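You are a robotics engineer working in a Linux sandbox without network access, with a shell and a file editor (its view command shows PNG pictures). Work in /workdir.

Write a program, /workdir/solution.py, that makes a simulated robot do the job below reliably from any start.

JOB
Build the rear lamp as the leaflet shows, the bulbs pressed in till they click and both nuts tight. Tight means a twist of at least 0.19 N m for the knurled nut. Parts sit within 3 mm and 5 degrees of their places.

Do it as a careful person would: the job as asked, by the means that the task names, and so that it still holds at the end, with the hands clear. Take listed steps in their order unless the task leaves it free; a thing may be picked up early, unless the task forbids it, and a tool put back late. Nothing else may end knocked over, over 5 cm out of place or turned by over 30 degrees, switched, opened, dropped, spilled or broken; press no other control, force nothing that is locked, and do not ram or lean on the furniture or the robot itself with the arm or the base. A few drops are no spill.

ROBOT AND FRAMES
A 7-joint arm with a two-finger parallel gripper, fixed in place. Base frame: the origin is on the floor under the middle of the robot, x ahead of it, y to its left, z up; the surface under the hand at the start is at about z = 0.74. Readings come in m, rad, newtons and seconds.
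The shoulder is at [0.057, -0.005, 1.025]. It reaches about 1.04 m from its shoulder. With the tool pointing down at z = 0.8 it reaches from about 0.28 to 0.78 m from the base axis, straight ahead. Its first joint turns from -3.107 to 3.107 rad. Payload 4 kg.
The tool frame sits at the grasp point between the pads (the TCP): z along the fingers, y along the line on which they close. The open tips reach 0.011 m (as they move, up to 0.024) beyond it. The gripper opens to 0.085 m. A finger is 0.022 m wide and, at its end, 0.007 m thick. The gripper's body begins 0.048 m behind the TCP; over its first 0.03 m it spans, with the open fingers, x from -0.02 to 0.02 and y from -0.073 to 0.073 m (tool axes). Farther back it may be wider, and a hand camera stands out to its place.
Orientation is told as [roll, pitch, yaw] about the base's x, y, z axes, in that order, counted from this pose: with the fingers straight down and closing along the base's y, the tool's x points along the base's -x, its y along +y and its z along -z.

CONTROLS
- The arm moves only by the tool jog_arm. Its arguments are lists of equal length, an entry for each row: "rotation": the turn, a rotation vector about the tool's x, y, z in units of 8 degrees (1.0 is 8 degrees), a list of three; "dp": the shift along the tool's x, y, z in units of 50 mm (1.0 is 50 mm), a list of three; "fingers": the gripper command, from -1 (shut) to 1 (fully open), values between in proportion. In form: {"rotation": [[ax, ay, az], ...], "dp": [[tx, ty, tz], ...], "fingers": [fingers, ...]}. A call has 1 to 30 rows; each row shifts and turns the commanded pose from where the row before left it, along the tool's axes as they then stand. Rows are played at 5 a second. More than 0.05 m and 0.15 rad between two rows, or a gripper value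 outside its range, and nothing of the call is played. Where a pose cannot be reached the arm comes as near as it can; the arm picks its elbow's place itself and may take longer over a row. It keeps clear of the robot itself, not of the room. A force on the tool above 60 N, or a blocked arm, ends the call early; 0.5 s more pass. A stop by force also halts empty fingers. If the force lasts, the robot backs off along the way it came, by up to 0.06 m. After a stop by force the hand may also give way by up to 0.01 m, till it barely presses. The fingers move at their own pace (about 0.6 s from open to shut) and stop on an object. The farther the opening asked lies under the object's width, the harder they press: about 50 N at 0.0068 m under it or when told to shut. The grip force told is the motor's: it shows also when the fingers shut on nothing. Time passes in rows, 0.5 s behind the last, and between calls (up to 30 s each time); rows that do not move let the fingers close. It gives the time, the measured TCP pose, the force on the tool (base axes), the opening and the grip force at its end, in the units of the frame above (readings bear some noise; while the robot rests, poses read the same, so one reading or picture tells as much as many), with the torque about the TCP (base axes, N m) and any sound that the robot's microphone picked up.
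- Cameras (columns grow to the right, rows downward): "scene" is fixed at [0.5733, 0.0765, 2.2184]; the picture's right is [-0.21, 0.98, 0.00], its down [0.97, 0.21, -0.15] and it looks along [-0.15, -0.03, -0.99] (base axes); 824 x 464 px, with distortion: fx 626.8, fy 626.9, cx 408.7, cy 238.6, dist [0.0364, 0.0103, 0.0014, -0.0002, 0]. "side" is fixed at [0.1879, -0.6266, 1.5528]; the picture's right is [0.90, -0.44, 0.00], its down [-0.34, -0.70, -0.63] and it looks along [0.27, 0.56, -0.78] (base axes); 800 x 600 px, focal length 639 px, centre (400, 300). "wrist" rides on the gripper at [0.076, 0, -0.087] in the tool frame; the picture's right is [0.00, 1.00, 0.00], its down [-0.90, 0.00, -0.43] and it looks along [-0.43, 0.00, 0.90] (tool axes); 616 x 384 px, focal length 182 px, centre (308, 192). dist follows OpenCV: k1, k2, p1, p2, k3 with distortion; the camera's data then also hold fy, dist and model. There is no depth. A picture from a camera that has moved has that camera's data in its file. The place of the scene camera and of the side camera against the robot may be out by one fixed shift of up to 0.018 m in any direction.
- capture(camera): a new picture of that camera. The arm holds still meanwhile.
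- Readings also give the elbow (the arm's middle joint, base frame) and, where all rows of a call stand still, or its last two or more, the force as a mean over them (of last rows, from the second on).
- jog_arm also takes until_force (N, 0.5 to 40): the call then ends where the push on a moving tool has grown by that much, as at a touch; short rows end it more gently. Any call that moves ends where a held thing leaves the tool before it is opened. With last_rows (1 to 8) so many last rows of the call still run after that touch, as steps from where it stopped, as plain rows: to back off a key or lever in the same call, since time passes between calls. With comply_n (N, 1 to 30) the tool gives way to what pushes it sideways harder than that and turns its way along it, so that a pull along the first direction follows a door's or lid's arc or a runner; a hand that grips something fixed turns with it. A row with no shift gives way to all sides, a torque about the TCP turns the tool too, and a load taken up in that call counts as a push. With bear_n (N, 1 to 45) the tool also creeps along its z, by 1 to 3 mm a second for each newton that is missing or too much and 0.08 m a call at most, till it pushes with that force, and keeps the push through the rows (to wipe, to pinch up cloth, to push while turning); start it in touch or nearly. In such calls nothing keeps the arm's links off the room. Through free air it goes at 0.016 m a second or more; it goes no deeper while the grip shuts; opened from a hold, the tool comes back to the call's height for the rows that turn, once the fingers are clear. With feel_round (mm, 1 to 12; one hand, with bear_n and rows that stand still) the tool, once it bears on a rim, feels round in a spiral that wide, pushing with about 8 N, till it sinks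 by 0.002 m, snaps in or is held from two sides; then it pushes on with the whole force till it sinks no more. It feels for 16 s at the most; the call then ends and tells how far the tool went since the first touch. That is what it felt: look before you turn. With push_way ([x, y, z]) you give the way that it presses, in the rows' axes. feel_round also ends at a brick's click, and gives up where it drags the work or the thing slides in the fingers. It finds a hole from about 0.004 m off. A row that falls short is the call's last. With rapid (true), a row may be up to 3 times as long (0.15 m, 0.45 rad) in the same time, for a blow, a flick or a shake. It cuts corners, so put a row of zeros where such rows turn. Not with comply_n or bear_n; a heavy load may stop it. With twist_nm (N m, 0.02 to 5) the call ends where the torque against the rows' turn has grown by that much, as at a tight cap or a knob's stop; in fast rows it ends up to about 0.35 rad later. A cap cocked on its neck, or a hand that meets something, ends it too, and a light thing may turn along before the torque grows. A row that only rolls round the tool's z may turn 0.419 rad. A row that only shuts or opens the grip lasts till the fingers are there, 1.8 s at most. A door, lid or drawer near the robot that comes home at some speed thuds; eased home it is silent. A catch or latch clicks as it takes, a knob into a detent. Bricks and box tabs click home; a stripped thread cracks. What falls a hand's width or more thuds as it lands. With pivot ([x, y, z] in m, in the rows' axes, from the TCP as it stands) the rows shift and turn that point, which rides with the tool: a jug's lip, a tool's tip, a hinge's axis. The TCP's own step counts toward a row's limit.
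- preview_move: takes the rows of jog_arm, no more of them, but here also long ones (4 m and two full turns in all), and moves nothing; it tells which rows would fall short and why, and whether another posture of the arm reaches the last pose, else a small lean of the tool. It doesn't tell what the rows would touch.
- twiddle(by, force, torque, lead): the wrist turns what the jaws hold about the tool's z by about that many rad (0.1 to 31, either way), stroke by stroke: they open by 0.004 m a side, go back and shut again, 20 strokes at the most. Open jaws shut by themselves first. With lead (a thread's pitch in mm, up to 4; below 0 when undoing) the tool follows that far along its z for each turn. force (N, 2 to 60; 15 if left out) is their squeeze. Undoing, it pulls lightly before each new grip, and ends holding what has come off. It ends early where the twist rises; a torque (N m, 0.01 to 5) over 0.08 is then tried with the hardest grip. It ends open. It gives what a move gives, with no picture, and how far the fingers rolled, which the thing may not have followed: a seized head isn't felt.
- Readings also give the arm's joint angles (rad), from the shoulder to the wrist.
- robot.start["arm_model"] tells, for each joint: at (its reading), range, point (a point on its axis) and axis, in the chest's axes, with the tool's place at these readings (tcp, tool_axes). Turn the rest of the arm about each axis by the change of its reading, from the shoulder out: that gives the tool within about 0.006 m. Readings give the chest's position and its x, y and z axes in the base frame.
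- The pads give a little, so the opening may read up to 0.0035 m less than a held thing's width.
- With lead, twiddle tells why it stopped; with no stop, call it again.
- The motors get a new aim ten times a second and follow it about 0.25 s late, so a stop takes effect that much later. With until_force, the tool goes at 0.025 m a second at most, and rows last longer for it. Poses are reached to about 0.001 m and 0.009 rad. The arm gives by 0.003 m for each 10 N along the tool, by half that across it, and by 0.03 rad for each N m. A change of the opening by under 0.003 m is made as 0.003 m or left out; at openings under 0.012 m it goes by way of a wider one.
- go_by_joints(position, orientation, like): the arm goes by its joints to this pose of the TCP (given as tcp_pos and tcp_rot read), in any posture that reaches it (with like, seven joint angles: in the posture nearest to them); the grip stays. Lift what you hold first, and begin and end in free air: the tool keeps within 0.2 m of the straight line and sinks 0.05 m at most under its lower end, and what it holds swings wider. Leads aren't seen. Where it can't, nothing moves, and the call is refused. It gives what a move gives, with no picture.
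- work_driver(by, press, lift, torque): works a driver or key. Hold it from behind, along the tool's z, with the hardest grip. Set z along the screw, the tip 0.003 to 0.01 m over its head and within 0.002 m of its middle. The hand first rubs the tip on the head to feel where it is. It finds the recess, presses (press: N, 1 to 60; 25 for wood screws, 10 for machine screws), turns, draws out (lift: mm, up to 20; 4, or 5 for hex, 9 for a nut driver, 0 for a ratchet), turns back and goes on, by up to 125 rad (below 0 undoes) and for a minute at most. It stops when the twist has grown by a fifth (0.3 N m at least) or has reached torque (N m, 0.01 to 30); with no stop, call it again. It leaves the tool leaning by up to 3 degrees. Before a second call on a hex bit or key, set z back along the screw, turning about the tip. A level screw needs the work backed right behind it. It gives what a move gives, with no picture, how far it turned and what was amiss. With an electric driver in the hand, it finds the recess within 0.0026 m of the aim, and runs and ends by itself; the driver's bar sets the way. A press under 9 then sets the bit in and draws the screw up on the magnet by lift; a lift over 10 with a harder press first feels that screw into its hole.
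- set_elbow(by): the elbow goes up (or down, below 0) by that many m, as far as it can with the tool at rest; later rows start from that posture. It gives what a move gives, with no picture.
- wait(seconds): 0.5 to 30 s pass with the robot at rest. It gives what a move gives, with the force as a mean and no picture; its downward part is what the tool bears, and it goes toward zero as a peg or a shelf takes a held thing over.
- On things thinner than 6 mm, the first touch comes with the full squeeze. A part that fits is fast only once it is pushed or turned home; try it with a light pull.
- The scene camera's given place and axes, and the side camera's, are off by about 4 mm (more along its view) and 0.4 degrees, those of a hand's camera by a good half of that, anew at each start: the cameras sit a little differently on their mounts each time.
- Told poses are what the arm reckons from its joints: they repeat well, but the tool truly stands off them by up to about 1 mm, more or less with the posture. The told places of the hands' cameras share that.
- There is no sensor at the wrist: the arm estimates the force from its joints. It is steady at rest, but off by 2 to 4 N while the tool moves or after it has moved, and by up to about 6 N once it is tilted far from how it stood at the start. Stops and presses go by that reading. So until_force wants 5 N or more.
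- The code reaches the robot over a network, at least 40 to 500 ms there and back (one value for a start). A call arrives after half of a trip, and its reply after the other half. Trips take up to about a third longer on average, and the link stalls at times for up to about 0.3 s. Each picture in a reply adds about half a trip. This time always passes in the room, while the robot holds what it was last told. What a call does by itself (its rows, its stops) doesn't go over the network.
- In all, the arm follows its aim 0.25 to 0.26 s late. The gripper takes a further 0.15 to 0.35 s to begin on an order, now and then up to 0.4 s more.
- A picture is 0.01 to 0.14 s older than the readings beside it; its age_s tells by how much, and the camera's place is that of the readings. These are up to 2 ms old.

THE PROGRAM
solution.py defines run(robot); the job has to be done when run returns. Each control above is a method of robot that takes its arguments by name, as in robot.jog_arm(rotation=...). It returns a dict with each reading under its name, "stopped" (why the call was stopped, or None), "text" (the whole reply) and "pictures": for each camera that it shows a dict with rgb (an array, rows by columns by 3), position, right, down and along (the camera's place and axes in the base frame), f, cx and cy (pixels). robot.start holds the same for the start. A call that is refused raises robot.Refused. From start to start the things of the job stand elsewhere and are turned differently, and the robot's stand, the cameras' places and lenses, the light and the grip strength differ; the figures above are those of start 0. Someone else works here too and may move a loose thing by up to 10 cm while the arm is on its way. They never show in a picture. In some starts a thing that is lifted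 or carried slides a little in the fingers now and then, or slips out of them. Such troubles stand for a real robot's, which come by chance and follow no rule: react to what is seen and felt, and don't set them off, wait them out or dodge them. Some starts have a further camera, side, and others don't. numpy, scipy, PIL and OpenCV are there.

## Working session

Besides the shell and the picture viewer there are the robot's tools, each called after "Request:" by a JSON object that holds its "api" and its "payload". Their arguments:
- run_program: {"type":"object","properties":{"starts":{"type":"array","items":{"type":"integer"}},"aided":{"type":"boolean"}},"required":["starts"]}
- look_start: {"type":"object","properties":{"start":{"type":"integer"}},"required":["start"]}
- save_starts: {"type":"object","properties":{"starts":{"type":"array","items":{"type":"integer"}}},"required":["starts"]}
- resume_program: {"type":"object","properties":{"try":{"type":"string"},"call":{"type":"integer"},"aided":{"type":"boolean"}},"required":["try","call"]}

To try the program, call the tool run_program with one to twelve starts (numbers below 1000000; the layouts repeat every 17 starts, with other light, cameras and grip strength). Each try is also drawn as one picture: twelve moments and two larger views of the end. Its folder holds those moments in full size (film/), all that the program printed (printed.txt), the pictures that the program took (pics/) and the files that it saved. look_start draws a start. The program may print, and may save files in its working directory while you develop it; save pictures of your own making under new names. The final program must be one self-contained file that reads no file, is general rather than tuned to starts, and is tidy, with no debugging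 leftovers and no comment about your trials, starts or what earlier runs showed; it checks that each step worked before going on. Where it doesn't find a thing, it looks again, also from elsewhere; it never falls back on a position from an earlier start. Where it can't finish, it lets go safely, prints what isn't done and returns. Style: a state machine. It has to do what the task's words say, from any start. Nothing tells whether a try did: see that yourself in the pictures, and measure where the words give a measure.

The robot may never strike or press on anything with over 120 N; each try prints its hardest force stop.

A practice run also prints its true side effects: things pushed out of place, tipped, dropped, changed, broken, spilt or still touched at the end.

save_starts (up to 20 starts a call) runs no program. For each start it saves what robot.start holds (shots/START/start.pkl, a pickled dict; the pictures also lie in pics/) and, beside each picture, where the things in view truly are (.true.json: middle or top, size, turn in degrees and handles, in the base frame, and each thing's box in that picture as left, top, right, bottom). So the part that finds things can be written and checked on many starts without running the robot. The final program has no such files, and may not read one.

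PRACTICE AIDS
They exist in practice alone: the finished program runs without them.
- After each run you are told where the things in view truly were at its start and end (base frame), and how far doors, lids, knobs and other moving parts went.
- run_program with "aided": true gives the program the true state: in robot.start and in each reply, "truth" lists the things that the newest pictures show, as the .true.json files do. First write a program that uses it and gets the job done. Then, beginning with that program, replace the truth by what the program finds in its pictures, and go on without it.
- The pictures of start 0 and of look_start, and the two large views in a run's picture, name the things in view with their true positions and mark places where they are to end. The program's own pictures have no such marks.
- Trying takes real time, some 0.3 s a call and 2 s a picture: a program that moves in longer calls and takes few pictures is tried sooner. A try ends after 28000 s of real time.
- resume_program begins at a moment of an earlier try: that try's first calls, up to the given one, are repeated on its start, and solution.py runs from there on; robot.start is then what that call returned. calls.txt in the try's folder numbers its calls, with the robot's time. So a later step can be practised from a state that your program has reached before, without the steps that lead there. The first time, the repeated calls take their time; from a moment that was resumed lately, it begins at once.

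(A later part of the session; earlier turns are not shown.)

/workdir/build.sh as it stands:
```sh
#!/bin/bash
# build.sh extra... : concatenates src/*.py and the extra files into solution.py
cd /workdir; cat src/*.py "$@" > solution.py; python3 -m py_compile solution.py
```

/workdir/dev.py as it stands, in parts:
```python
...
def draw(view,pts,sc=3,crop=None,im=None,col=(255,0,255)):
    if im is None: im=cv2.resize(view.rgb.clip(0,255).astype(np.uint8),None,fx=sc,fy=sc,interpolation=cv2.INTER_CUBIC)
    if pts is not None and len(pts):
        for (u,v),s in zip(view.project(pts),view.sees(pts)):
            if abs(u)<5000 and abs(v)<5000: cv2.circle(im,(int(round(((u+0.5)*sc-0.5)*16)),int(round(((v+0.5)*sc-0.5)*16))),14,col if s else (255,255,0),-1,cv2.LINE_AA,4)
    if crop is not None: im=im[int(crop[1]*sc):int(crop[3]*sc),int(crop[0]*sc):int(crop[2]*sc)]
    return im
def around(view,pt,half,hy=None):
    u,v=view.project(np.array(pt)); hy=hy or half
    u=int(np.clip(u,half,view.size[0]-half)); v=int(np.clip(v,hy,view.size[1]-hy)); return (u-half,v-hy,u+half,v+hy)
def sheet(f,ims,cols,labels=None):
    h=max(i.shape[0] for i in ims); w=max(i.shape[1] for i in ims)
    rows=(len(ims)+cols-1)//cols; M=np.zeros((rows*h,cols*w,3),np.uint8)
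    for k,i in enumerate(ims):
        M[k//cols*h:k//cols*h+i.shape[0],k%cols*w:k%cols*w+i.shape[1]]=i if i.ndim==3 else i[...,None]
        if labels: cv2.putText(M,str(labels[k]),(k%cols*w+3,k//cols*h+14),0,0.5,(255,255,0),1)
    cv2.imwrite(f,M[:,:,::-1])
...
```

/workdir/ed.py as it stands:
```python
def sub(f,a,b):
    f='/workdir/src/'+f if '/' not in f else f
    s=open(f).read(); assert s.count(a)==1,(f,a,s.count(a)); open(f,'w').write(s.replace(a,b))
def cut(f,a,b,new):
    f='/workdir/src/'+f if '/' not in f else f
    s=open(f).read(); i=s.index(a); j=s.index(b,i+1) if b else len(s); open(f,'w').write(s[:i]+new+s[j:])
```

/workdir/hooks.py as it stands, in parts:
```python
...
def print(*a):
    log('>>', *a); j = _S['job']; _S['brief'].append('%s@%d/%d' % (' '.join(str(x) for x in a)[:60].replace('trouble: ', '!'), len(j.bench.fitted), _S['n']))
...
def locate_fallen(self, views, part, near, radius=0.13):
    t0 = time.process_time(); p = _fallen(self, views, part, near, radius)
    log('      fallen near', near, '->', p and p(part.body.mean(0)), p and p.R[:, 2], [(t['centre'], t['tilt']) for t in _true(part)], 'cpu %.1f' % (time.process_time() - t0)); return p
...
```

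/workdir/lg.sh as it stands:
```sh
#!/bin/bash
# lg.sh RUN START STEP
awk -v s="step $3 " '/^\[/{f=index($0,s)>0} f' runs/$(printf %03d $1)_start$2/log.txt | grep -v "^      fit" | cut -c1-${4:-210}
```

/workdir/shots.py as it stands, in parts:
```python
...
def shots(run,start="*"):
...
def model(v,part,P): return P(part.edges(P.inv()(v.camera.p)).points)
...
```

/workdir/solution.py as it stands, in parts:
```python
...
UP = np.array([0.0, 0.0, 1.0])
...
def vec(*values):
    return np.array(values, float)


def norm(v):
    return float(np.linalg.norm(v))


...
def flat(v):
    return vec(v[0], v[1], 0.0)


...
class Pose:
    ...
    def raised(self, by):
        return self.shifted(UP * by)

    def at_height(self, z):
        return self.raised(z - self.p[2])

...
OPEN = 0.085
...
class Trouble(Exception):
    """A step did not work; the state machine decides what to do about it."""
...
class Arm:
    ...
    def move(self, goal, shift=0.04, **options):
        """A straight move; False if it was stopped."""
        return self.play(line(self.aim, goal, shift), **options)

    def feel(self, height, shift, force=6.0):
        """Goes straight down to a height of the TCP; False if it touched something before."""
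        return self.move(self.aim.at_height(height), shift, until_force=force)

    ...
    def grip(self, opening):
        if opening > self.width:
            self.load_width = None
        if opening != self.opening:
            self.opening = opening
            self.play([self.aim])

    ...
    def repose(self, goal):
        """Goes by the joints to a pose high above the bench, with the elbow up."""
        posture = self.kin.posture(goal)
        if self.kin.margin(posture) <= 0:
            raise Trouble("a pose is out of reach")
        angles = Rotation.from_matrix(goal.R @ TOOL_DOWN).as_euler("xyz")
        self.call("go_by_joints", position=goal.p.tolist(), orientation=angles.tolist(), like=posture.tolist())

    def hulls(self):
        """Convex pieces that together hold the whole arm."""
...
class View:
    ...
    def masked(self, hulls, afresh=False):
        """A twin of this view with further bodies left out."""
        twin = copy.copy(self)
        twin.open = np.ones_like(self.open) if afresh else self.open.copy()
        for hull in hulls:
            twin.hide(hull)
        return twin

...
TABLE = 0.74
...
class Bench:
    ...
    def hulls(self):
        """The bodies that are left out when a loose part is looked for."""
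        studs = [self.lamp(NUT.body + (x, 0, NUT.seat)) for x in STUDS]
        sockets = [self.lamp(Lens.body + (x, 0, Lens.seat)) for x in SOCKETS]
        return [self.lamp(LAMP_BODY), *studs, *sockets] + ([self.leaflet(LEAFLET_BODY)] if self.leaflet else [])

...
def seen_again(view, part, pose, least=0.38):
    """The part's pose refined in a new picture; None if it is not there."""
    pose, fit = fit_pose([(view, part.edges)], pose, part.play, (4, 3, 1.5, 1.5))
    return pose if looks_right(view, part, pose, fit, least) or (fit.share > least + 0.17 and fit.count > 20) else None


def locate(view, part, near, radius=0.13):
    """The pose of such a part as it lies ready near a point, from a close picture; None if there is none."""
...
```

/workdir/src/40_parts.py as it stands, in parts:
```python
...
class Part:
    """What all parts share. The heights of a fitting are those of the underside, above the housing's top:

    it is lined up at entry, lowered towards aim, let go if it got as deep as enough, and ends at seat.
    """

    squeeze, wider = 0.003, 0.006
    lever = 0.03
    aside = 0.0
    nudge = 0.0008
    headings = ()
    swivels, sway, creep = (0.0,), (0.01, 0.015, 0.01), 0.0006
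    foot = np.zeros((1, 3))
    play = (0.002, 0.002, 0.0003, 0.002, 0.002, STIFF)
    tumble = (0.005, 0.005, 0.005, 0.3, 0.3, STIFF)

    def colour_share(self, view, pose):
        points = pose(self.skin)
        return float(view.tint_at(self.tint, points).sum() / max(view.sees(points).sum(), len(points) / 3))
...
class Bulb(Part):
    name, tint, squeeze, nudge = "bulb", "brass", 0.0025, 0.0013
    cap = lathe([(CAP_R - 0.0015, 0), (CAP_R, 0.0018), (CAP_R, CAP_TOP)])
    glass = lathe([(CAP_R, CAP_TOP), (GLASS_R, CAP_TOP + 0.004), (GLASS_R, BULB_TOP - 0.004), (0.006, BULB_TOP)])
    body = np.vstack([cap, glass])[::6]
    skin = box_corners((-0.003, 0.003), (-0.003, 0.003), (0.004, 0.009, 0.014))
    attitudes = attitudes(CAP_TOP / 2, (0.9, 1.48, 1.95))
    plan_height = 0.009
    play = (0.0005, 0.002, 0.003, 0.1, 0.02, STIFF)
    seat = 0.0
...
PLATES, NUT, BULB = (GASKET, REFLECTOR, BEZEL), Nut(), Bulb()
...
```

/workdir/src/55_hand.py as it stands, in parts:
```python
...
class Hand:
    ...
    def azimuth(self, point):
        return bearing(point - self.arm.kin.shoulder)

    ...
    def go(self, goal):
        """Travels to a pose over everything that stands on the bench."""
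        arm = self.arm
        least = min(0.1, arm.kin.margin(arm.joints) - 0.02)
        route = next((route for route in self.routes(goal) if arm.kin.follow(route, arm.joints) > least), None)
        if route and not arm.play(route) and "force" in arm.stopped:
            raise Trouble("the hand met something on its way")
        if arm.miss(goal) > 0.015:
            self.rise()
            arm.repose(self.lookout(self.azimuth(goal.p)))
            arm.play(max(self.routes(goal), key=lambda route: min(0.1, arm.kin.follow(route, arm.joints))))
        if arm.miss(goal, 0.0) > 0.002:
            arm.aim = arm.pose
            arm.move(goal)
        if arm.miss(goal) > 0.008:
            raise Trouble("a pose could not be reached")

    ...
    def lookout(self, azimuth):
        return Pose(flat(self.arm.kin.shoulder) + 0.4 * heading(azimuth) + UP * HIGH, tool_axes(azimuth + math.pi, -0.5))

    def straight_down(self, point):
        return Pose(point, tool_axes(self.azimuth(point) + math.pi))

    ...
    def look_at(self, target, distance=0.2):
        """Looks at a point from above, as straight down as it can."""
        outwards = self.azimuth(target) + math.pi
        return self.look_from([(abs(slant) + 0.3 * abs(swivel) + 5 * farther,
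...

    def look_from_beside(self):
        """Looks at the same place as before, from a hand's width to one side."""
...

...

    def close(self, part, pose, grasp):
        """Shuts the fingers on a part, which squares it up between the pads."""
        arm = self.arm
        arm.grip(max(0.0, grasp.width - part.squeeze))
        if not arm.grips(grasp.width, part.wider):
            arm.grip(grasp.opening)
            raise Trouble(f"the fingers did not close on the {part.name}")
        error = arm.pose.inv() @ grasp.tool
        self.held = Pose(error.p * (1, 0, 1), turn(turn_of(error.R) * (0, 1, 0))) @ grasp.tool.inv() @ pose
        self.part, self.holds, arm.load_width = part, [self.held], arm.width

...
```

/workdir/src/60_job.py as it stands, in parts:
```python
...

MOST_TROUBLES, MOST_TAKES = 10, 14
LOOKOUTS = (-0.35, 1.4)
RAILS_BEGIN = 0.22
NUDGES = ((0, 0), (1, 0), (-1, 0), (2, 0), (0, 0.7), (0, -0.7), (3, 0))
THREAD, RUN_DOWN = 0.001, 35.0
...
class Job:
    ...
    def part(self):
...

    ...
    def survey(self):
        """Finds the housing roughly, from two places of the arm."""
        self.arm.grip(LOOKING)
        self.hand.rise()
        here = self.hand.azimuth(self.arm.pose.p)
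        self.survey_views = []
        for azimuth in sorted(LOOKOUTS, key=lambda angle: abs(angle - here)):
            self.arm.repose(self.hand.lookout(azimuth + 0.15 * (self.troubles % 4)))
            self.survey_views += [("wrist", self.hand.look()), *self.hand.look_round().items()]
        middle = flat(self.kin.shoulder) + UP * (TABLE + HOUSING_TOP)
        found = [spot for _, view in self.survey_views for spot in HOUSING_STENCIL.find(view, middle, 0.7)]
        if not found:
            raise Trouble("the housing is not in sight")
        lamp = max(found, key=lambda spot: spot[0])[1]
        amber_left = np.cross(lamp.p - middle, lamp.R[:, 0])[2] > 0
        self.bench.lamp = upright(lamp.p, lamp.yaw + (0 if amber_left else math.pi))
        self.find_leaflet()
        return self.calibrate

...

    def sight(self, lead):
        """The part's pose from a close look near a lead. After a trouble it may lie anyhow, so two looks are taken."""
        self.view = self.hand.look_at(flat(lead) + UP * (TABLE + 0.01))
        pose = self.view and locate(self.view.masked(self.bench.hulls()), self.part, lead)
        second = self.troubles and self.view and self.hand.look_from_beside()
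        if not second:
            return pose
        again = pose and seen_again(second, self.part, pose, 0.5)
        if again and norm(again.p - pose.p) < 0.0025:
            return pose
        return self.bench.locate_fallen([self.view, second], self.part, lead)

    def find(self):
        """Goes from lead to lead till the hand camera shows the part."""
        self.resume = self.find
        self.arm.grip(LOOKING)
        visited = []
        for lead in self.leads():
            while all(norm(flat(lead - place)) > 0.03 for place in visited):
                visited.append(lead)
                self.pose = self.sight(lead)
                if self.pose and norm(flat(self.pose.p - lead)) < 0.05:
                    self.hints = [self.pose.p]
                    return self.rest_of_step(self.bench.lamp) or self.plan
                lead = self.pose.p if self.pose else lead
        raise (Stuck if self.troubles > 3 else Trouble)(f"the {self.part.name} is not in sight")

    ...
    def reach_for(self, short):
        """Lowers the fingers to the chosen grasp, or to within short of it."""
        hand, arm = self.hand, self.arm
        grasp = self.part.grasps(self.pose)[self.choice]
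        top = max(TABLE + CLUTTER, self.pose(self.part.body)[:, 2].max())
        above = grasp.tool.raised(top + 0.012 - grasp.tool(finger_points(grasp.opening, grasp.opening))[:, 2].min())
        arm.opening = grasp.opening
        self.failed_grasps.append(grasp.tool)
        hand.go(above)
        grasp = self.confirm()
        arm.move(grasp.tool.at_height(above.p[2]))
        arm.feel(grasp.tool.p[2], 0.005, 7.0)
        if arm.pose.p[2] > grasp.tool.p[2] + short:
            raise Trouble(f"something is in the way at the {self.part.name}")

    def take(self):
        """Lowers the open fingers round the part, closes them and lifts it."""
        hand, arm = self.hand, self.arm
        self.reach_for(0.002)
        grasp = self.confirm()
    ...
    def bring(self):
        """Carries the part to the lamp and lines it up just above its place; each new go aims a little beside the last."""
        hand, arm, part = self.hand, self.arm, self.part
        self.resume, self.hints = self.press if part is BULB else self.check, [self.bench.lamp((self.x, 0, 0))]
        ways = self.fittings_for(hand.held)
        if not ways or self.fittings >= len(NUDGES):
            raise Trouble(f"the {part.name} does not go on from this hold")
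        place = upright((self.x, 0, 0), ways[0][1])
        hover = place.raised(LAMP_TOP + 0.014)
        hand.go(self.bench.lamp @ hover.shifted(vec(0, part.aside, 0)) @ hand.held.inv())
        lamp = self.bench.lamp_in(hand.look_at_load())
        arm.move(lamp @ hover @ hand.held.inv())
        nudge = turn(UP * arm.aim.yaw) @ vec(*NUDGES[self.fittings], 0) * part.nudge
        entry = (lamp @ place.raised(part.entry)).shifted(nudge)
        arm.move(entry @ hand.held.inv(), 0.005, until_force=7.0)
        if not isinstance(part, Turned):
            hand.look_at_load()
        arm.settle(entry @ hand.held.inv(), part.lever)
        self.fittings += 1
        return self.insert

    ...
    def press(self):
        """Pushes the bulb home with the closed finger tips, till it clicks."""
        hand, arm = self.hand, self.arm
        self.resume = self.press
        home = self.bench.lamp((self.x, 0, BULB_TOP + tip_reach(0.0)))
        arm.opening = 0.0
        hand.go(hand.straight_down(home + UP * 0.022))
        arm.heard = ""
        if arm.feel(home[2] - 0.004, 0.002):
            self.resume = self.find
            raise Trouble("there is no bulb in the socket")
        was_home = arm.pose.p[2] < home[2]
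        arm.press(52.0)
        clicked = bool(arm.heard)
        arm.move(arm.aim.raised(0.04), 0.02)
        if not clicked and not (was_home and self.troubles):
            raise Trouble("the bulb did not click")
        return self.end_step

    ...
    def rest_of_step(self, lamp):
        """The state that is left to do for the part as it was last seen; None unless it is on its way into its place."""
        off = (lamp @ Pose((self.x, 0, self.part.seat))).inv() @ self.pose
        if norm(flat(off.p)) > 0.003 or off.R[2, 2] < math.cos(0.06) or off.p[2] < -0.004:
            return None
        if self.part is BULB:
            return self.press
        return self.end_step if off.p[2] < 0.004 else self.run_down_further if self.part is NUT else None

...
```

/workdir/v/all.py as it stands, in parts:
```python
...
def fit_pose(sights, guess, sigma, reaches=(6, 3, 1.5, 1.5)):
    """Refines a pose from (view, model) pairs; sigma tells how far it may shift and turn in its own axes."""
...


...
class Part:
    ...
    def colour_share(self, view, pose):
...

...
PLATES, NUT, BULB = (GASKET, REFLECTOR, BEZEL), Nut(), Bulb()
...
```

```bash
cd /workdir && ./lg.sh 28 60 4 190 | tail -62 | head -48; echo; ./lg.sh 28 60 5 190 | grep -v "^\[insert"| head -70
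```

```text
[find] step 4 call 238 shot 61 t=370 p=[ 0.49  -0.051  0.876] q=[ 0.1  0.5  0.4  1.8 -0.2  0.9  0.2]
    found bulb [ 0.3991 -0.232   0.7486] tilt 1.49 [([0.49, 0.012, 0.791], 0), ([0.49, -0.05, 0.791], 0), ([0.401, -0.231, 0.766], 84)] cpu 1.0
[plan] step 4 call 244 shot 64 t=376 p=[ 0.362 -0.19   0.863] q=[-0.2  0.4  0.5  2.1 -0.3  0.7  0.3]
    grasp 0 cost 0.00 risk 0.00 ease 0.56 pitch 0.79 w 0.018/0.038 rest None plates 0 cpu 0.1
[take] step 4 call 244 shot 64 t=376 p=[ 0.362 -0.19   0.863] q=[-0.2  0.4  0.5  2.1 -0.3  0.7  0.3]
[bring] step 4 call 257 shot 66 t=395 p=[ 0.398 -0.25   0.797] q=[-1.1  1.  -0.2  1.5 -0.4  1.3  2.5]
      held [ 0.1  0.  28.7] now None None  TRUE [15.3  0.2 -8.8] 1
      #262 jog_arm t=404 p=[0.5021, -0.0973, 0.8364] F=[-2.1, -1.4, 1.6] T=[0.13, -0.01, 0.09] w=0.0179/17 stop='touch' heard=None 
      held [ 0.1  0.  28.7] now None None  TRUE [15.5  0.  -8.7] 1
    lined up [-62.    0.   17.7 -85.3  18.9  17.9]
[insert] step 4 call 268 shot 68 t=409 p=[ 0.502 -0.098  0.831] q=[0.2 0.9 0.3 1.4 0.3 1.3 0.7]
      height 17.7 (enough 8.0)
      height 6.9 (enough 8.0)
      height 6.9 (enough 8.0)
[press] step 4 call 272 shot 68 t=416 p=[ 0.502 -0.098  0.871] q=[0.2 0.9 0.3 1.4 0.3 1.4 0.7]
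      #275 jog_arm t=423 p=[0.4903, -0.1119, 0.8473] F=[-0.2, -0.5, 1.9] T=[0.16, -0.02, 0.1] w=0.0000/40 stop='touch' heard=None 
>> trouble: the bulb did not click
[recover] step 4 call 294 shot 68 t=442 p=[ 0.497 -0.103  0.884] q=[-0.   0.5  0.3  1.8 -0.2  0.9  0.2]
[press] step 4 call 295 shot 68 t=444 p=[ 0.497 -0.103  0.934] q=[ 0.   0.4  0.4  1.7 -0.2  1.   0.2]
>> trouble: there is no bulb in the socket
[recover] step 4 call 298 shot 68 t=449 p=[ 0.49  -0.112  0.83 ] q=[-0.1  0.6  0.3  1.8 -0.3  0.7  0.2]
[find] step 4 call 299 shot 68 t=450 p=[ 0.49  -0.113  0.881] q=[-0.   0.5  0.3  1.8 -0.2  0.9  0.2]
      fallen near [ 0.4901 -0.1127  0.772 ] -> None None [([0.49, 0.012, 0.791], 0), ([0.49, -0.05, 0.791], 0), ([0.683, -0.224, 0.749], 85)] cpu 2.1
    found bulb [ 0.682  -0.2248  0.7488] tilt 1.48 [([0.49, 0.012, 0.791], 0), ([0.49, -0.05, 0.791], 0), ([0.683, -0.224, 0.749], 85)] cpu 3.2
[plan] step 4 call 314 shot 74 t=466 p=[ 0.589 -0.293  0.864] q=[-0.3  0.9  0.4  1.1 -0.3  1.2  0.3]
    grasp 2 cost 0.00 risk 0.00 ease 1.00 pitch 0.00 w 0.018/0.032 rest [ 0.6674 -0.3094  0.747 ] plates 0 cpu 0.3
[take] step 4 call 316 shot 76 t=466 p=[ 0.589 -0.293  0.864] q=[-0.3  0.9  0.4  1.1 -0.3  1.2  0.3]
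[lay_down] step 4 call 327 shot 78 t=484 p=[ 0.688 -0.223  0.796] q=[-0.1  1.2  0.8  0.9 -0.7  1.3 -2.1]
      #329 jog_arm t=489 p=[0.6708, -0.2863, 0.7665] F=[-0.8, 0.1, 0.4] T=[0.1, 0.04, 0.15] w=0.0179/18 stop='touch' heard=None 
[find] step 4 call 331 shot 78 t=492 p=[ 0.67  -0.286  0.825] q=[-0.2  1.1  0.6  0.8 -0.6  1.3 -1. ]
    found bulb [ 0.6697 -0.2927  0.7486] tilt 1.49 [([0.49, 0.012, 0.791], 0), ([0.49, -0.05, 0.791], 0), ([0.67, -0.291, 0.749], 85)] cpu 0.3
[plan] step 4 call 338 shot 80 t=500 p=[ 0.576 -0.363  0.863] q=[-0.4  0.9  0.4  1.  -0.3  1.2  0.3]
    grasp 0 cost 0.00 risk 0.00 ease 1.00 pitch 0.79 w 0.018/0.038 rest None plates 0 cpu 0.1
[take] step 4 call 338 shot 80 t=500 p=[ 0.576 -0.363  0.863] q=[-0.4  0.9  0.4  1.  -0.3  1.2  0.3]
[bring] step 4 call 351 shot 82 t=518 p=[ 0.672 -0.27   0.798] q=[ 0.3  1.4  1.1  1.  -0.3  1.1 -1.4]
      held [ 1.1  0.  27.8] now [0.4 0.  0.4] 0.5  TRUE [-0.4 -0.3  0.8] 0
      held [ 1.1  0.  27.8] now [ 0.6 -0.   0.4] 0.5  TRUE [ 0.5 -0.3  0.3] 0
    lined up [-61.7  -0.5  16.8 -84.9  18.6  16.8]
[insert] step 4 call 362 shot 84 t=533 p=[ 0.501 -0.1    0.83 ] q=[0.3 0.9 0.4 1.4 0.2 1.3 0.8]
      height 16.8 (enough 8.0)
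      height 5.5 (enough 8.0)
      height 5.5 (enough 8.0)
[press] step 4 call 366 shot 84 t=539 p=[ 0.501 -0.099  0.879] q=[0.3 0.9 0.4 1.4 0.2 1.4 0.8]
      #368 jog_arm t=547 p=[0.4898, -0.1128, 0.8358] F=[0.7, 0.4, -0.3] T=[0.17, 0.07, 0.1] w=0.0000/40 stop='touch' heard=None 
      #376 jog_arm t=555 p=[0.4905, -0.1122, 0.8344] F=[-0.8, 1.2, 27.0] T=[0.11, -0.02, 0.15] w=0.0000/40 stop='' heard='snap' 

[find] step 5 call 378 shot 84 t=557 p=[ 0.49  -0.112  0.876] q=[ 0.1  0.5  0.5  1.8 -0.3  0.9  0.3]
    found amber lens [ 0.5562 -0.4383  0.7536] tilt 0.00 [([0.557, -0.437, 0.756], 0)] cpu 0.7
[plan] step 5 call 385 shot 87 t=564 p=[ 0.517 -0.402  0.864] q=[-0.5  0.9  0.5  1.1 -0.4  1.2  0.3]
    grasp 0 cost 0.00 risk 0.00 ease 1.00 pitch 0.00 w 0.046/0.070 rest None plates 0 cpu 0.3
[take] step 5 call 385 shot 87 t=564 p=[ 0.517 -0.402  0.864] q=[-0.5  0.9  0.5  1.1 -0.4  1.2  0.3]
[bring] step 5 call 398 shot 89 t=582 p=[ 0.556 -0.438  0.804] q=[-0.4  1.2  1.   0.9 -0.9  1.4 -2. ]
      held [-0.1  0.  18.1] now [ 0.  0. -0.] 0.4  TRUE [ 0.3 -0.2  0.1] 1
    lined up [62.2  0.3 23.2 32.2  0.3 23.2]
      height 23.2 (enough 18.0)
      #409 jog_arm t=602 p=[0.4908, 0.012, 0.8273] F=[0.1, 1.2, 0.6] T=[-0.09, 0.05, -0.04] w=0.0456/20 stop='touch' heard=None 
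      height 21.3 (enough 18.0)
[bring] step 5 call 410 shot 90 t=603 p=[0.489 0.011 0.828] q=[-0.   0.6 -0.1  1.9  0.1  0.7  1.5]
      held [-0.1  0.  18.1] now None None  TRUE [ 2.3 -0.3 -6.5] 3
    lined up [62.9 -0.1 23.7 32.9 -0.1 23.9]
      height 23.7 (enough 18.0)
      #417 jog_arm t=612 p=[0.49, 0.0129, 0.8222] F=[0.3, -0.3, 1.0] T=[0.24, 0.07, 0.15] w=0.0456/18 stop='touch' heard=None 
      height 16.2 (enough 18.0)
[check] step 5 call 419 shot 91 t=615 p=[0.49  0.012 0.883] q=[-0.   0.5 -0.1  1.8  0.1  0.9  1.5]
>> trouble: the amber lens is not in its place
[recover] step 5 call 428 shot 94 t=624 p=[ 0.435 -0.081  0.88 ] q=[ 0.   0.4  0.3  2.  -0.2  0.8  0.4]
[find] step 5 call 429 shot 94 t=626 p=[ 0.436 -0.081  0.93 ] q=[ 0.   0.3  0.3  1.9 -0.1  1.   0.4]
      fallen near [0.4902 0.0113 0.772 ] -> [0.4905 0.013  0.8097] [0.0037 0.1057 0.9944] [([0.491, 0.014, 0.811], 7)] cpu 2.4
    found amber lens [0.4905 0.013  0.8097] tilt 0.11 [([0.491, 0.014, 0.811], 7)] cpu 2.6
[plan] step 5 call 435 shot 96 t=631 p=[ 0.438 -0.082  0.864] q=[-0.   0.4  0.3  2.  -0.2  0.8  0.4]
    grasp 18 cost 0.00 risk 0.00 ease 1.00 pitch 0.00 w 0.046/0.070 rest [0.3706 0.0099 0.7413] plates 0 cpu 0.6
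[take] step 5 call 437 shot 98 t=631 p=[ 0.438 -0.082  0.864] q=[-0.   0.4  0.3  2.  -0.2  0.8  0.4]
[lay_down] step 5 call 450 shot 100 t=651 p=[0.49  0.014 0.86 ] q=[ 0.6  0.6  0.8  1.9 -0.6  0.9 -1.6]
      #452 jog_arm t=658 p=[0.3706, 0.0083, 0.7729] F=[-0.6, -0.6, 0.3] T=[-0.03, -0.04, 0.15] w=0.0452/16 stop='touch' heard=None 
[find] step 5 call 454 shot 100 t=660 p=[0.371 0.009 0.833] q=[ 0.3  0.4  0.4  2.2 -0.3  0.7 -0.2]
    found amber lens [0.3682 0.0093 0.7536] tilt 0.00 [([0.367, 0.01, 0.756], 0)] cpu 0.3
[plan] step 5 call 461 shot 102 t=667 p=[ 0.354 -0.081  0.875] q=[ 0.   0.5  0.3  2.  -0.1  1.   0.3]
    grasp 56 cost 0.40 risk 0.00 ease 0.79 pitch 0.20 w 0.046/0.070 rest None plates 0 cpu 0.3
[take] step 5 call 461 shot 102 t=667 p=[ 0.354 -0.081  0.875] q=[ 0.   0.5  0.3  2.  -0.1  1.   0.3]
[bring] step 5 call 471 shot 104 t=679 p=[0.372 0.009 0.803] q=[ 0.2  0.6  0.3  2.1 -0.2  0.7  0.2]
      held [ 0.7  0.  17.8] now [-0.1  0.  -0.3] 0.4  TRUE [-0.2  0.3  0.4] 0
      #477 jog_arm t=688 p=[0.4907, 0.0145, 0.8322] F=[0.0, 0.9, 0.5] T=[-0.08, 0.05, 0.21] w=0.0456/18 stop='touch' heard=None 
    lined up [64.8 -0.  24.1 94.8 -0.1 24. ]
      height 24.1 (enough 18.0)
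      #482 jog_arm t=694 p=[0.4902, 0.017, 0.8279] F=[-0.2, -0.3, 0.3] T=[0.1, 0.11, 0.07] w=0.0456/18 stop='touch' heard=None 
      height 22.8 (enough 18.0)
[bring] step 5 call 483 shot 105 t=695 p=[0.49  0.017 0.829] q=[ 0.2  0.6 -0.   1.9  0.3  0.8  1.2]
      held [ 0.7  0.  17.8] now [-0.3  0.  -1.3] 0.4  TRUE [-0.2  0.1 -0.9] 7
    lined up [63.5 -0.2 23.6 93.5 -0.2 23.7]
      height 23.6 (enough 18.0)
      height 14.6 (enough 18.0)
[check] step 5 call 496 shot 106 t=712 p=[0.49  0.016 0.876] q=[ 0.1  0.5 -0.1  1.8  0.3  0.9  1.2]
    seen [ 1.  -0.3  2.8] 0.005 end_step
    true [[61.7, 0.2, 30.0, 0]]
```

```bash
cd /workdir && cat > t37.py <<'E'
from shots import *
V=shots(28,60)
ims=[]
for i in (63,64,65,66,67):
    v=V[i]; P=v.pose if i<66 else v.tool@v.held
    if i==63: P=V[64].pose
    ims.append(draw(v,model(v,BULB,P),4,around(v,P.p,70,60)))
    if i in(64,65):
        p,f=fit_pose([(v,BULB.edges)],P,BULB.play,(4,3,1.5,1.5)); print(i,f.x*1000,f.share,f.count,BULB.colour_share(v,p))
sheet('v/a.png',ims,3,[63,64,65,66,67])
print([(t['name'],t['centre'],t['tilt']) for t in V[64].truth])
E
python3 t37.py; grep -h -A1 "^\[press" runs/028*/log.txt | grep -o "p=\[[^]]*\] F" | awk -F, '{print $3}' | sort | uniq -c | tr '\n' ' '; grep -h "now None" runs/028*/log.txt
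```

```text
64 [-0.0163  2.0794 -0.8314 13.3132 -1.2736 -0.    ] 0.5507246376811594 38 0.8943363825480143
65 [-0.0233  0.3853 -1.3582  7.4794 -2.6673 -0.    ] 0.6029411764705882 41 0.7532647450764974
[('lamp gasket', [0.489, -0.051, 0.774], 0), ('lamp reflector', [0.49, -0.051, 0.784], 0), ('amber lens', [0.557, -0.437, 0.756], 0), ('red lens', [0.573, -0.256, 0.756], 0), ('white lens', [0.406, -0.466, 0.756], 0), ('lamp bezel', [0.498, 0.367, 0.757], 0), ('lamp bulb', [0.49, 0.012, 0.791], 0), ('lamp bulb', [0.49, -0.05, 0.791], 0), ('lamp bulb', [0.401, -0.231, 0.766], 84), ('knurled nut', [0.393, -0.225, 0.748], 0), ('knurled nut', [0.361, -0.305, 0.748], 0), ('leaflet', [0.833, -0.138, 0.873], 0)]
      1  0.8348] F       1  0.8349] F       1  0.8351] F       1  0.8352] F       1  0.8354] F       4  0.8355] F       3  0.8356] F       2  0.8357] F       8  0.8358] F       6  0.8359] F       3  0.8361] F       2  0.8362] F       3  0.836] F       1  0.8473] F       held [ 0.4  0.  28.4] now None None  TRUE [0.4 1.1 1.4] 3
      held [ 0.4  0.  28.4] now None None  TRUE [-0.1  0.8  2. ] 4
      held [ 0.2  0.  17.5] now None None  TRUE [-2.  -0.6 -0.1] 0
      held [ 0.1  0.  28.7] now None None  TRUE [15.3  0.2 -8.8] 1
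      held [ 0.1  0.  28.7] now None None  TRUE [15.5  0.  -8.7] 1
      held [-0.1  0.  18.1] now None None  TRUE [ 2.3 -0.3 -6.5] 3
      held [-1.  -0.  17.4] now None None  TRUE [-0.5  0.5  0.8] 0
      held [-1.  -0.  17.4] now None None  TRUE [-0.7  0.4  0.6] 1
```

View /workdir/v/a.png

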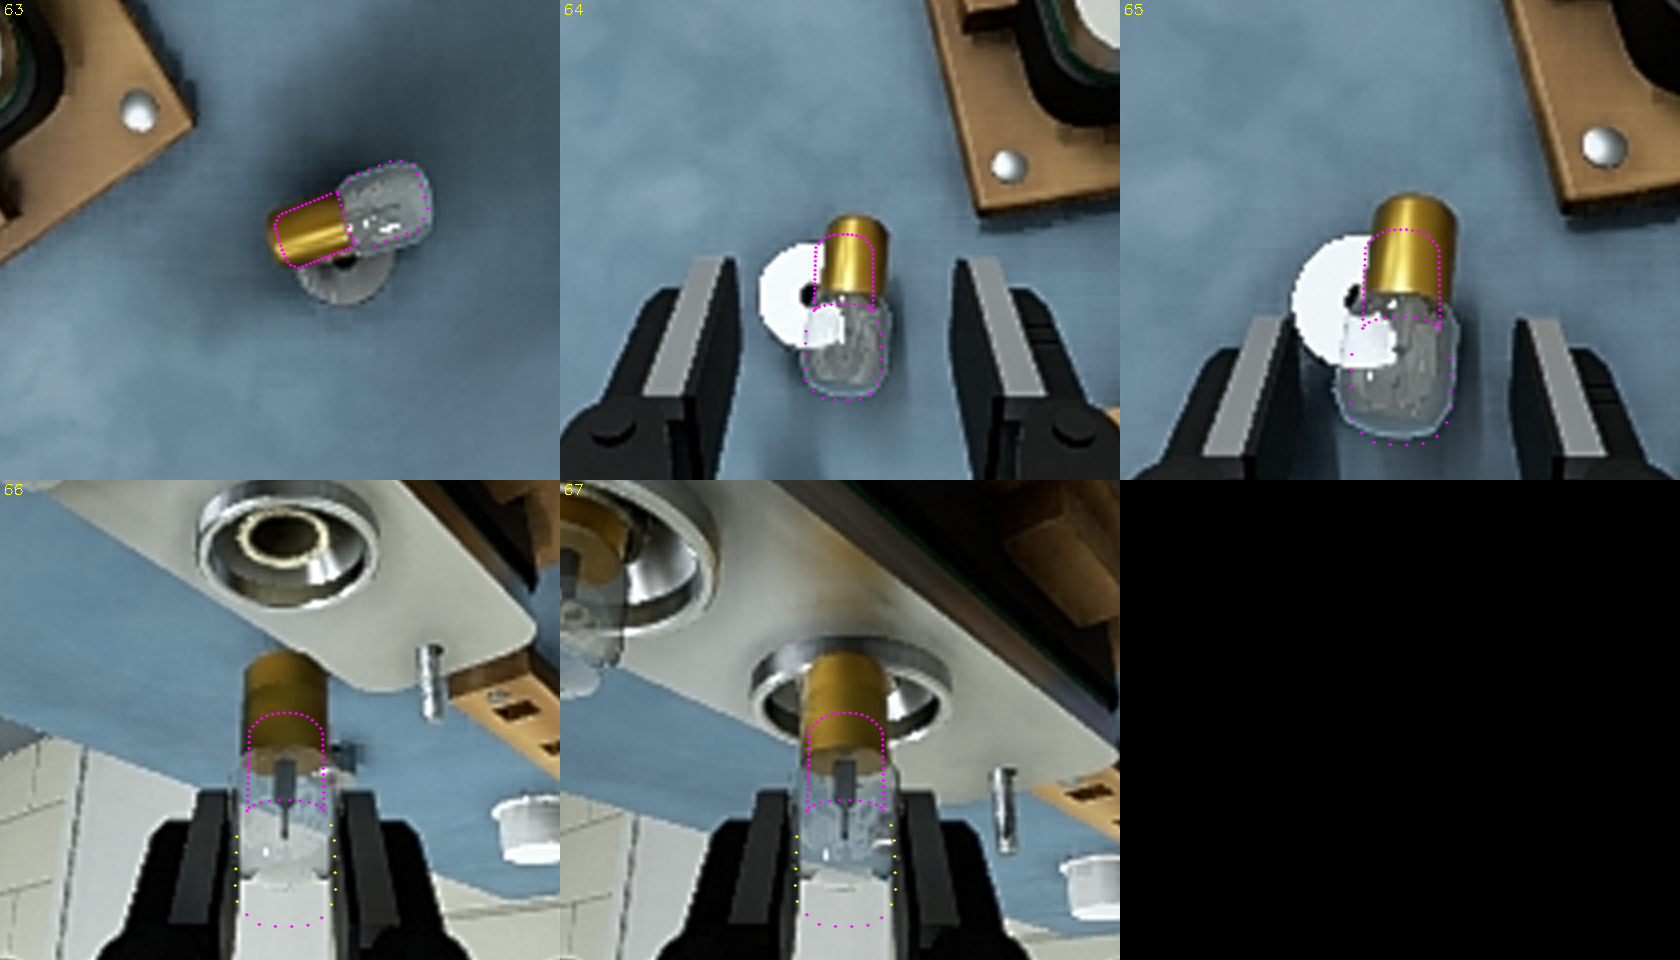

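```bash
cd /workdir && cp -r src v/src_028 && python3 - <<'E'
from ed import *
J='60_job.py'
sub(J,"MOST_TROUBLES, MOST_TAKES = 10, 14","MOST_TROUBLES, MOST_TAKES = 14, 20")
sub(J,"NUDGES = ((0, 0), (1, 0), (-1, 0), (2, 0), (0, 0.7), (0, -0.7), (3, 0))",
"NUDGES = 0.0008 * vec((0, 0), (-1, 0), (1, 0), (-2, 0), (2, 0), (-0.5, 0.8), (0.5, -0.8), (0.5, 0.8), (-0.5, -0.8), (-3, 0), (3, 0))")
sub(J,"vec(*NUDGES[self.fittings], 0) * part.nudge","vec(*NUDGES[self.fittings], 0)")
sub('40_parts.py',"    nudge = 0.0008\n","")
sub('40_parts.py','name, tint, squeeze, nudge = "bulb", "brass", 0.0025, 0.0013','name, tint, squeeze = "bulb", "brass", 0.0025')
sub(J,"self.arm.repose(self.hand.lookout(azimuth + 0.15 * (self.troubles % 4)))","self.hand.repose(azimuth + 0.15 * (self.troubles % 4))")
sub('55_hand.py',"            arm.repose(self.lookout(self.azimuth(goal.p)))","            self.repose(self.azimuth(goal.p))")
sub('55_hand.py',"    def straight_down(self",'''    def repose(self, azimuth):
        """Goes by the joints to a lookout, in stages if it is far round."""
        here = self.azimuth(self.arm.pose.p)
        for stage in np.linspace(here, azimuth, int(abs(azimuth - here) / 1.3) + 2)[1:]:
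            self.arm.repose(self.lookout(stage))

    def straight_down(self''')
cut(J,"    def sight(self, lead):","    def find(self):",'''    def sight(self, lead):
        """The part's pose from two close looks near a lead; it may lie anyhow, also on other things."""
        self.view = self.hand.look_at(flat(lead) + UP * (TABLE + 0.01))
        pose = self.view and locate(self.view.masked(self.bench.hulls()), self.part, lead)
        second = self.view and self.hand.look_from_beside()
        if not second:
            return pose
        again = pose and seen_again(second, self.part, pose, 0.5)
        if again and norm(again.p - pose.p) < 0.0025:
            return pose
        return self.bench.locate_fallen([self.view, second], self.part, lead) or (None if self.troubles % 3 else pose)

''')
sub(J,'''        arm.feel(grasp.tool.p[2], 0.005, 7.0)
        if arm.pose.p[2] > grasp.tool.p[2] + short:
''','''        arm.feel(grasp.tool.p[2], 0.005, 7.0)
        for _ in range(2):
            if self.part in PLATES and grasp.width and short < arm.pose.p[2] - grasp.tool.p[2] < 0.016:
                hand.make_room()
                arm.move(grasp.tool.at_height(arm.aim.p[2]))
                arm.feel(grasp.tool.p[2], 0.005, 7.0)
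        if arm.pose.p[2] > grasp.tool.p[2] + short:
''')
sub('55_hand.py',"    def close(self, part",'''    def make_room(self):
        """Spreads the fingers a little, which eases aside a loose neighbour that stopped them on their way down."""
        arm, opening = self.arm, self.arm.opening
        arm.grip(min(OPEN, opening + 0.009))
        arm.move(arm.aim.raised(0.005))
        arm.grip(opening)

    def close(self, part''')
sub(J,'''            raise Trouble("there is no bulb in the socket")
''','''            raise Trouble("there is no bulb in the socket")
        if arm.pose.p[2] > home[2] + (0.008 if self.troubles else 0.005):
            self.resume = self.find
            raise Trouble("the bulb stands too high to be pressed")
''')
sub(J,'''        if self.part is BULB:
            return self.press
''','''        if self.part is BULB:
            return self.press if off.p[2] < 0.008 else None
''')
E
grep -n "troubles % 3" src/60_job.py; cat > drops.py <<'E'

def PLAN_DROPS(rng):
    steps = rng.choice(11, 4, replace=False)
    return {int(s): float(rng.choice([0.02, 0.02, rng.uniform(0.1, 0.9), 1.0])) for s in steps}
E
./build.sh hooks.py; grep -c . solution.py
```

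```text
151:        return self.bench.locate_fallen([self.view, second], self.part, lead) or (None if self.troubles % 3 else pose)
1667
```

```bash
cd /workdir && for f in runs/0{16,17,18,19,20,21,22,23,24,25,26,27,28}_*/log.txt; do awk -v f=$f '/^\[/{st=$1" "$3} /left the tool/{l=$0; getline n; print f, st, substr(l,7,70), substr(n,1,45)}' $f; done | cut -c6-200
```

```text
019_start1/log.txt [take] 0 #54 jog_arm t=102 p=[0.3083, 0.564, 0.7839] F=[1.4, 0.9, 2.7] T=[-0.18 >> trouble: the fingers did not close on the 
019_start1/log.txt [recover] 0 #55 jog_arm t=102 p=[0.3085, 0.5633, 0.8177] F=[-0.1, 1.5, -0.7] T=[-0 [find] step 0 call 55 shot 17 t=102 p=[0.308 
019_start12/log.txt [bring] 6 #536 jog_arm t=919 p=[0.4898, -0.0031, 0.8296] F=[-0.7, 0.7, -0.5] T=[       held was [-0.3  0.5 17.8] [ 0.1 -0.1  0
019_start3/log.txt [bring] 8 #437 jog_arm t=732 p=[0.1556, 0.6323, 0.8159] F=[0.4, -2.0, 1.2] T=[0. >> trouble: the part left the fingers
020_start10/log.txt [take] 2 #160 jog_arm t=338 p=[0.6651, 0.4198, 0.7973] F=[-0.5, 3.4, -0.8] T=[- >> trouble: the part left the fingers
020_start10/log.txt [bring] 5 #382 jog_arm t=771 p=[0.6745, 0.2397, 0.8316] F=[-0.1, -0.8, -0.1] T=[ >> trouble: the part left the fingers
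020_start15/log.txt [take] 8 #677 jog_arm t=928 p=[0.0669, 0.7242, 0.7936] F=[2.5, 0.3, 1.2] T=[-0. >> trouble: the part left the fingers
020_start16/log.txt [take] 0 #41 jog_arm t=88 p=[0.3362, 0.6042, 0.8014] F=[-0.6, -2.2, -1.0] T=[0. >> trouble: the part left the fingers
020_start16/log.txt [bring] 0 #64 jog_arm t=119 p=[0.3643, 0.5235, 0.8496] F=[0.6, -0.8, 0.7] T=[0.0 >> trouble: the part left the fingers
020_start5/log.txt [take] 9 #436 jog_arm t=736 p=[0.6848, 0.2843, 0.7967] F=[0.4, 0.6, -2.1] T=[-0 >> trouble: the part left the fingers
020_start8/log.txt [take] 0 #44 jog_arm t=90 p=[0.4793, 0.5704, 0.8004] F=[-0.3, -1.3, -2.5] T=[0. >> trouble: the part left the fingers
028_start58/log.txt [take] 5 #298 jog_arm t=512 p=[0.4963, 0.5053, 0.8014] F=[0.7, 1.5, -1.5] T=[-0 >> trouble: the part left the fingersawk: fatal: cannot open file `runs/016_*/log.txt' for reading: No such file or directory
awk: fatal: cannot open file `runs/017_*/log.txt' for reading: No such file or directory
awk: fatal: cannot open file `runs/018_*/log.txt' for reading: No such file or directory
```

```bash
cd /workdir && cat > drops.py <<'E'

def PLAN_DROPS(rng):
    steps = rng.choice(11, 4, replace=False)
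    return {int(s): float(rng.choice([0.02, rng.uniform(0.05, 0.3), rng.uniform(0.1, 0.7)])) for s in steps}
E
./build.sh hooks.py drops.py
```

```text
(no output)
```

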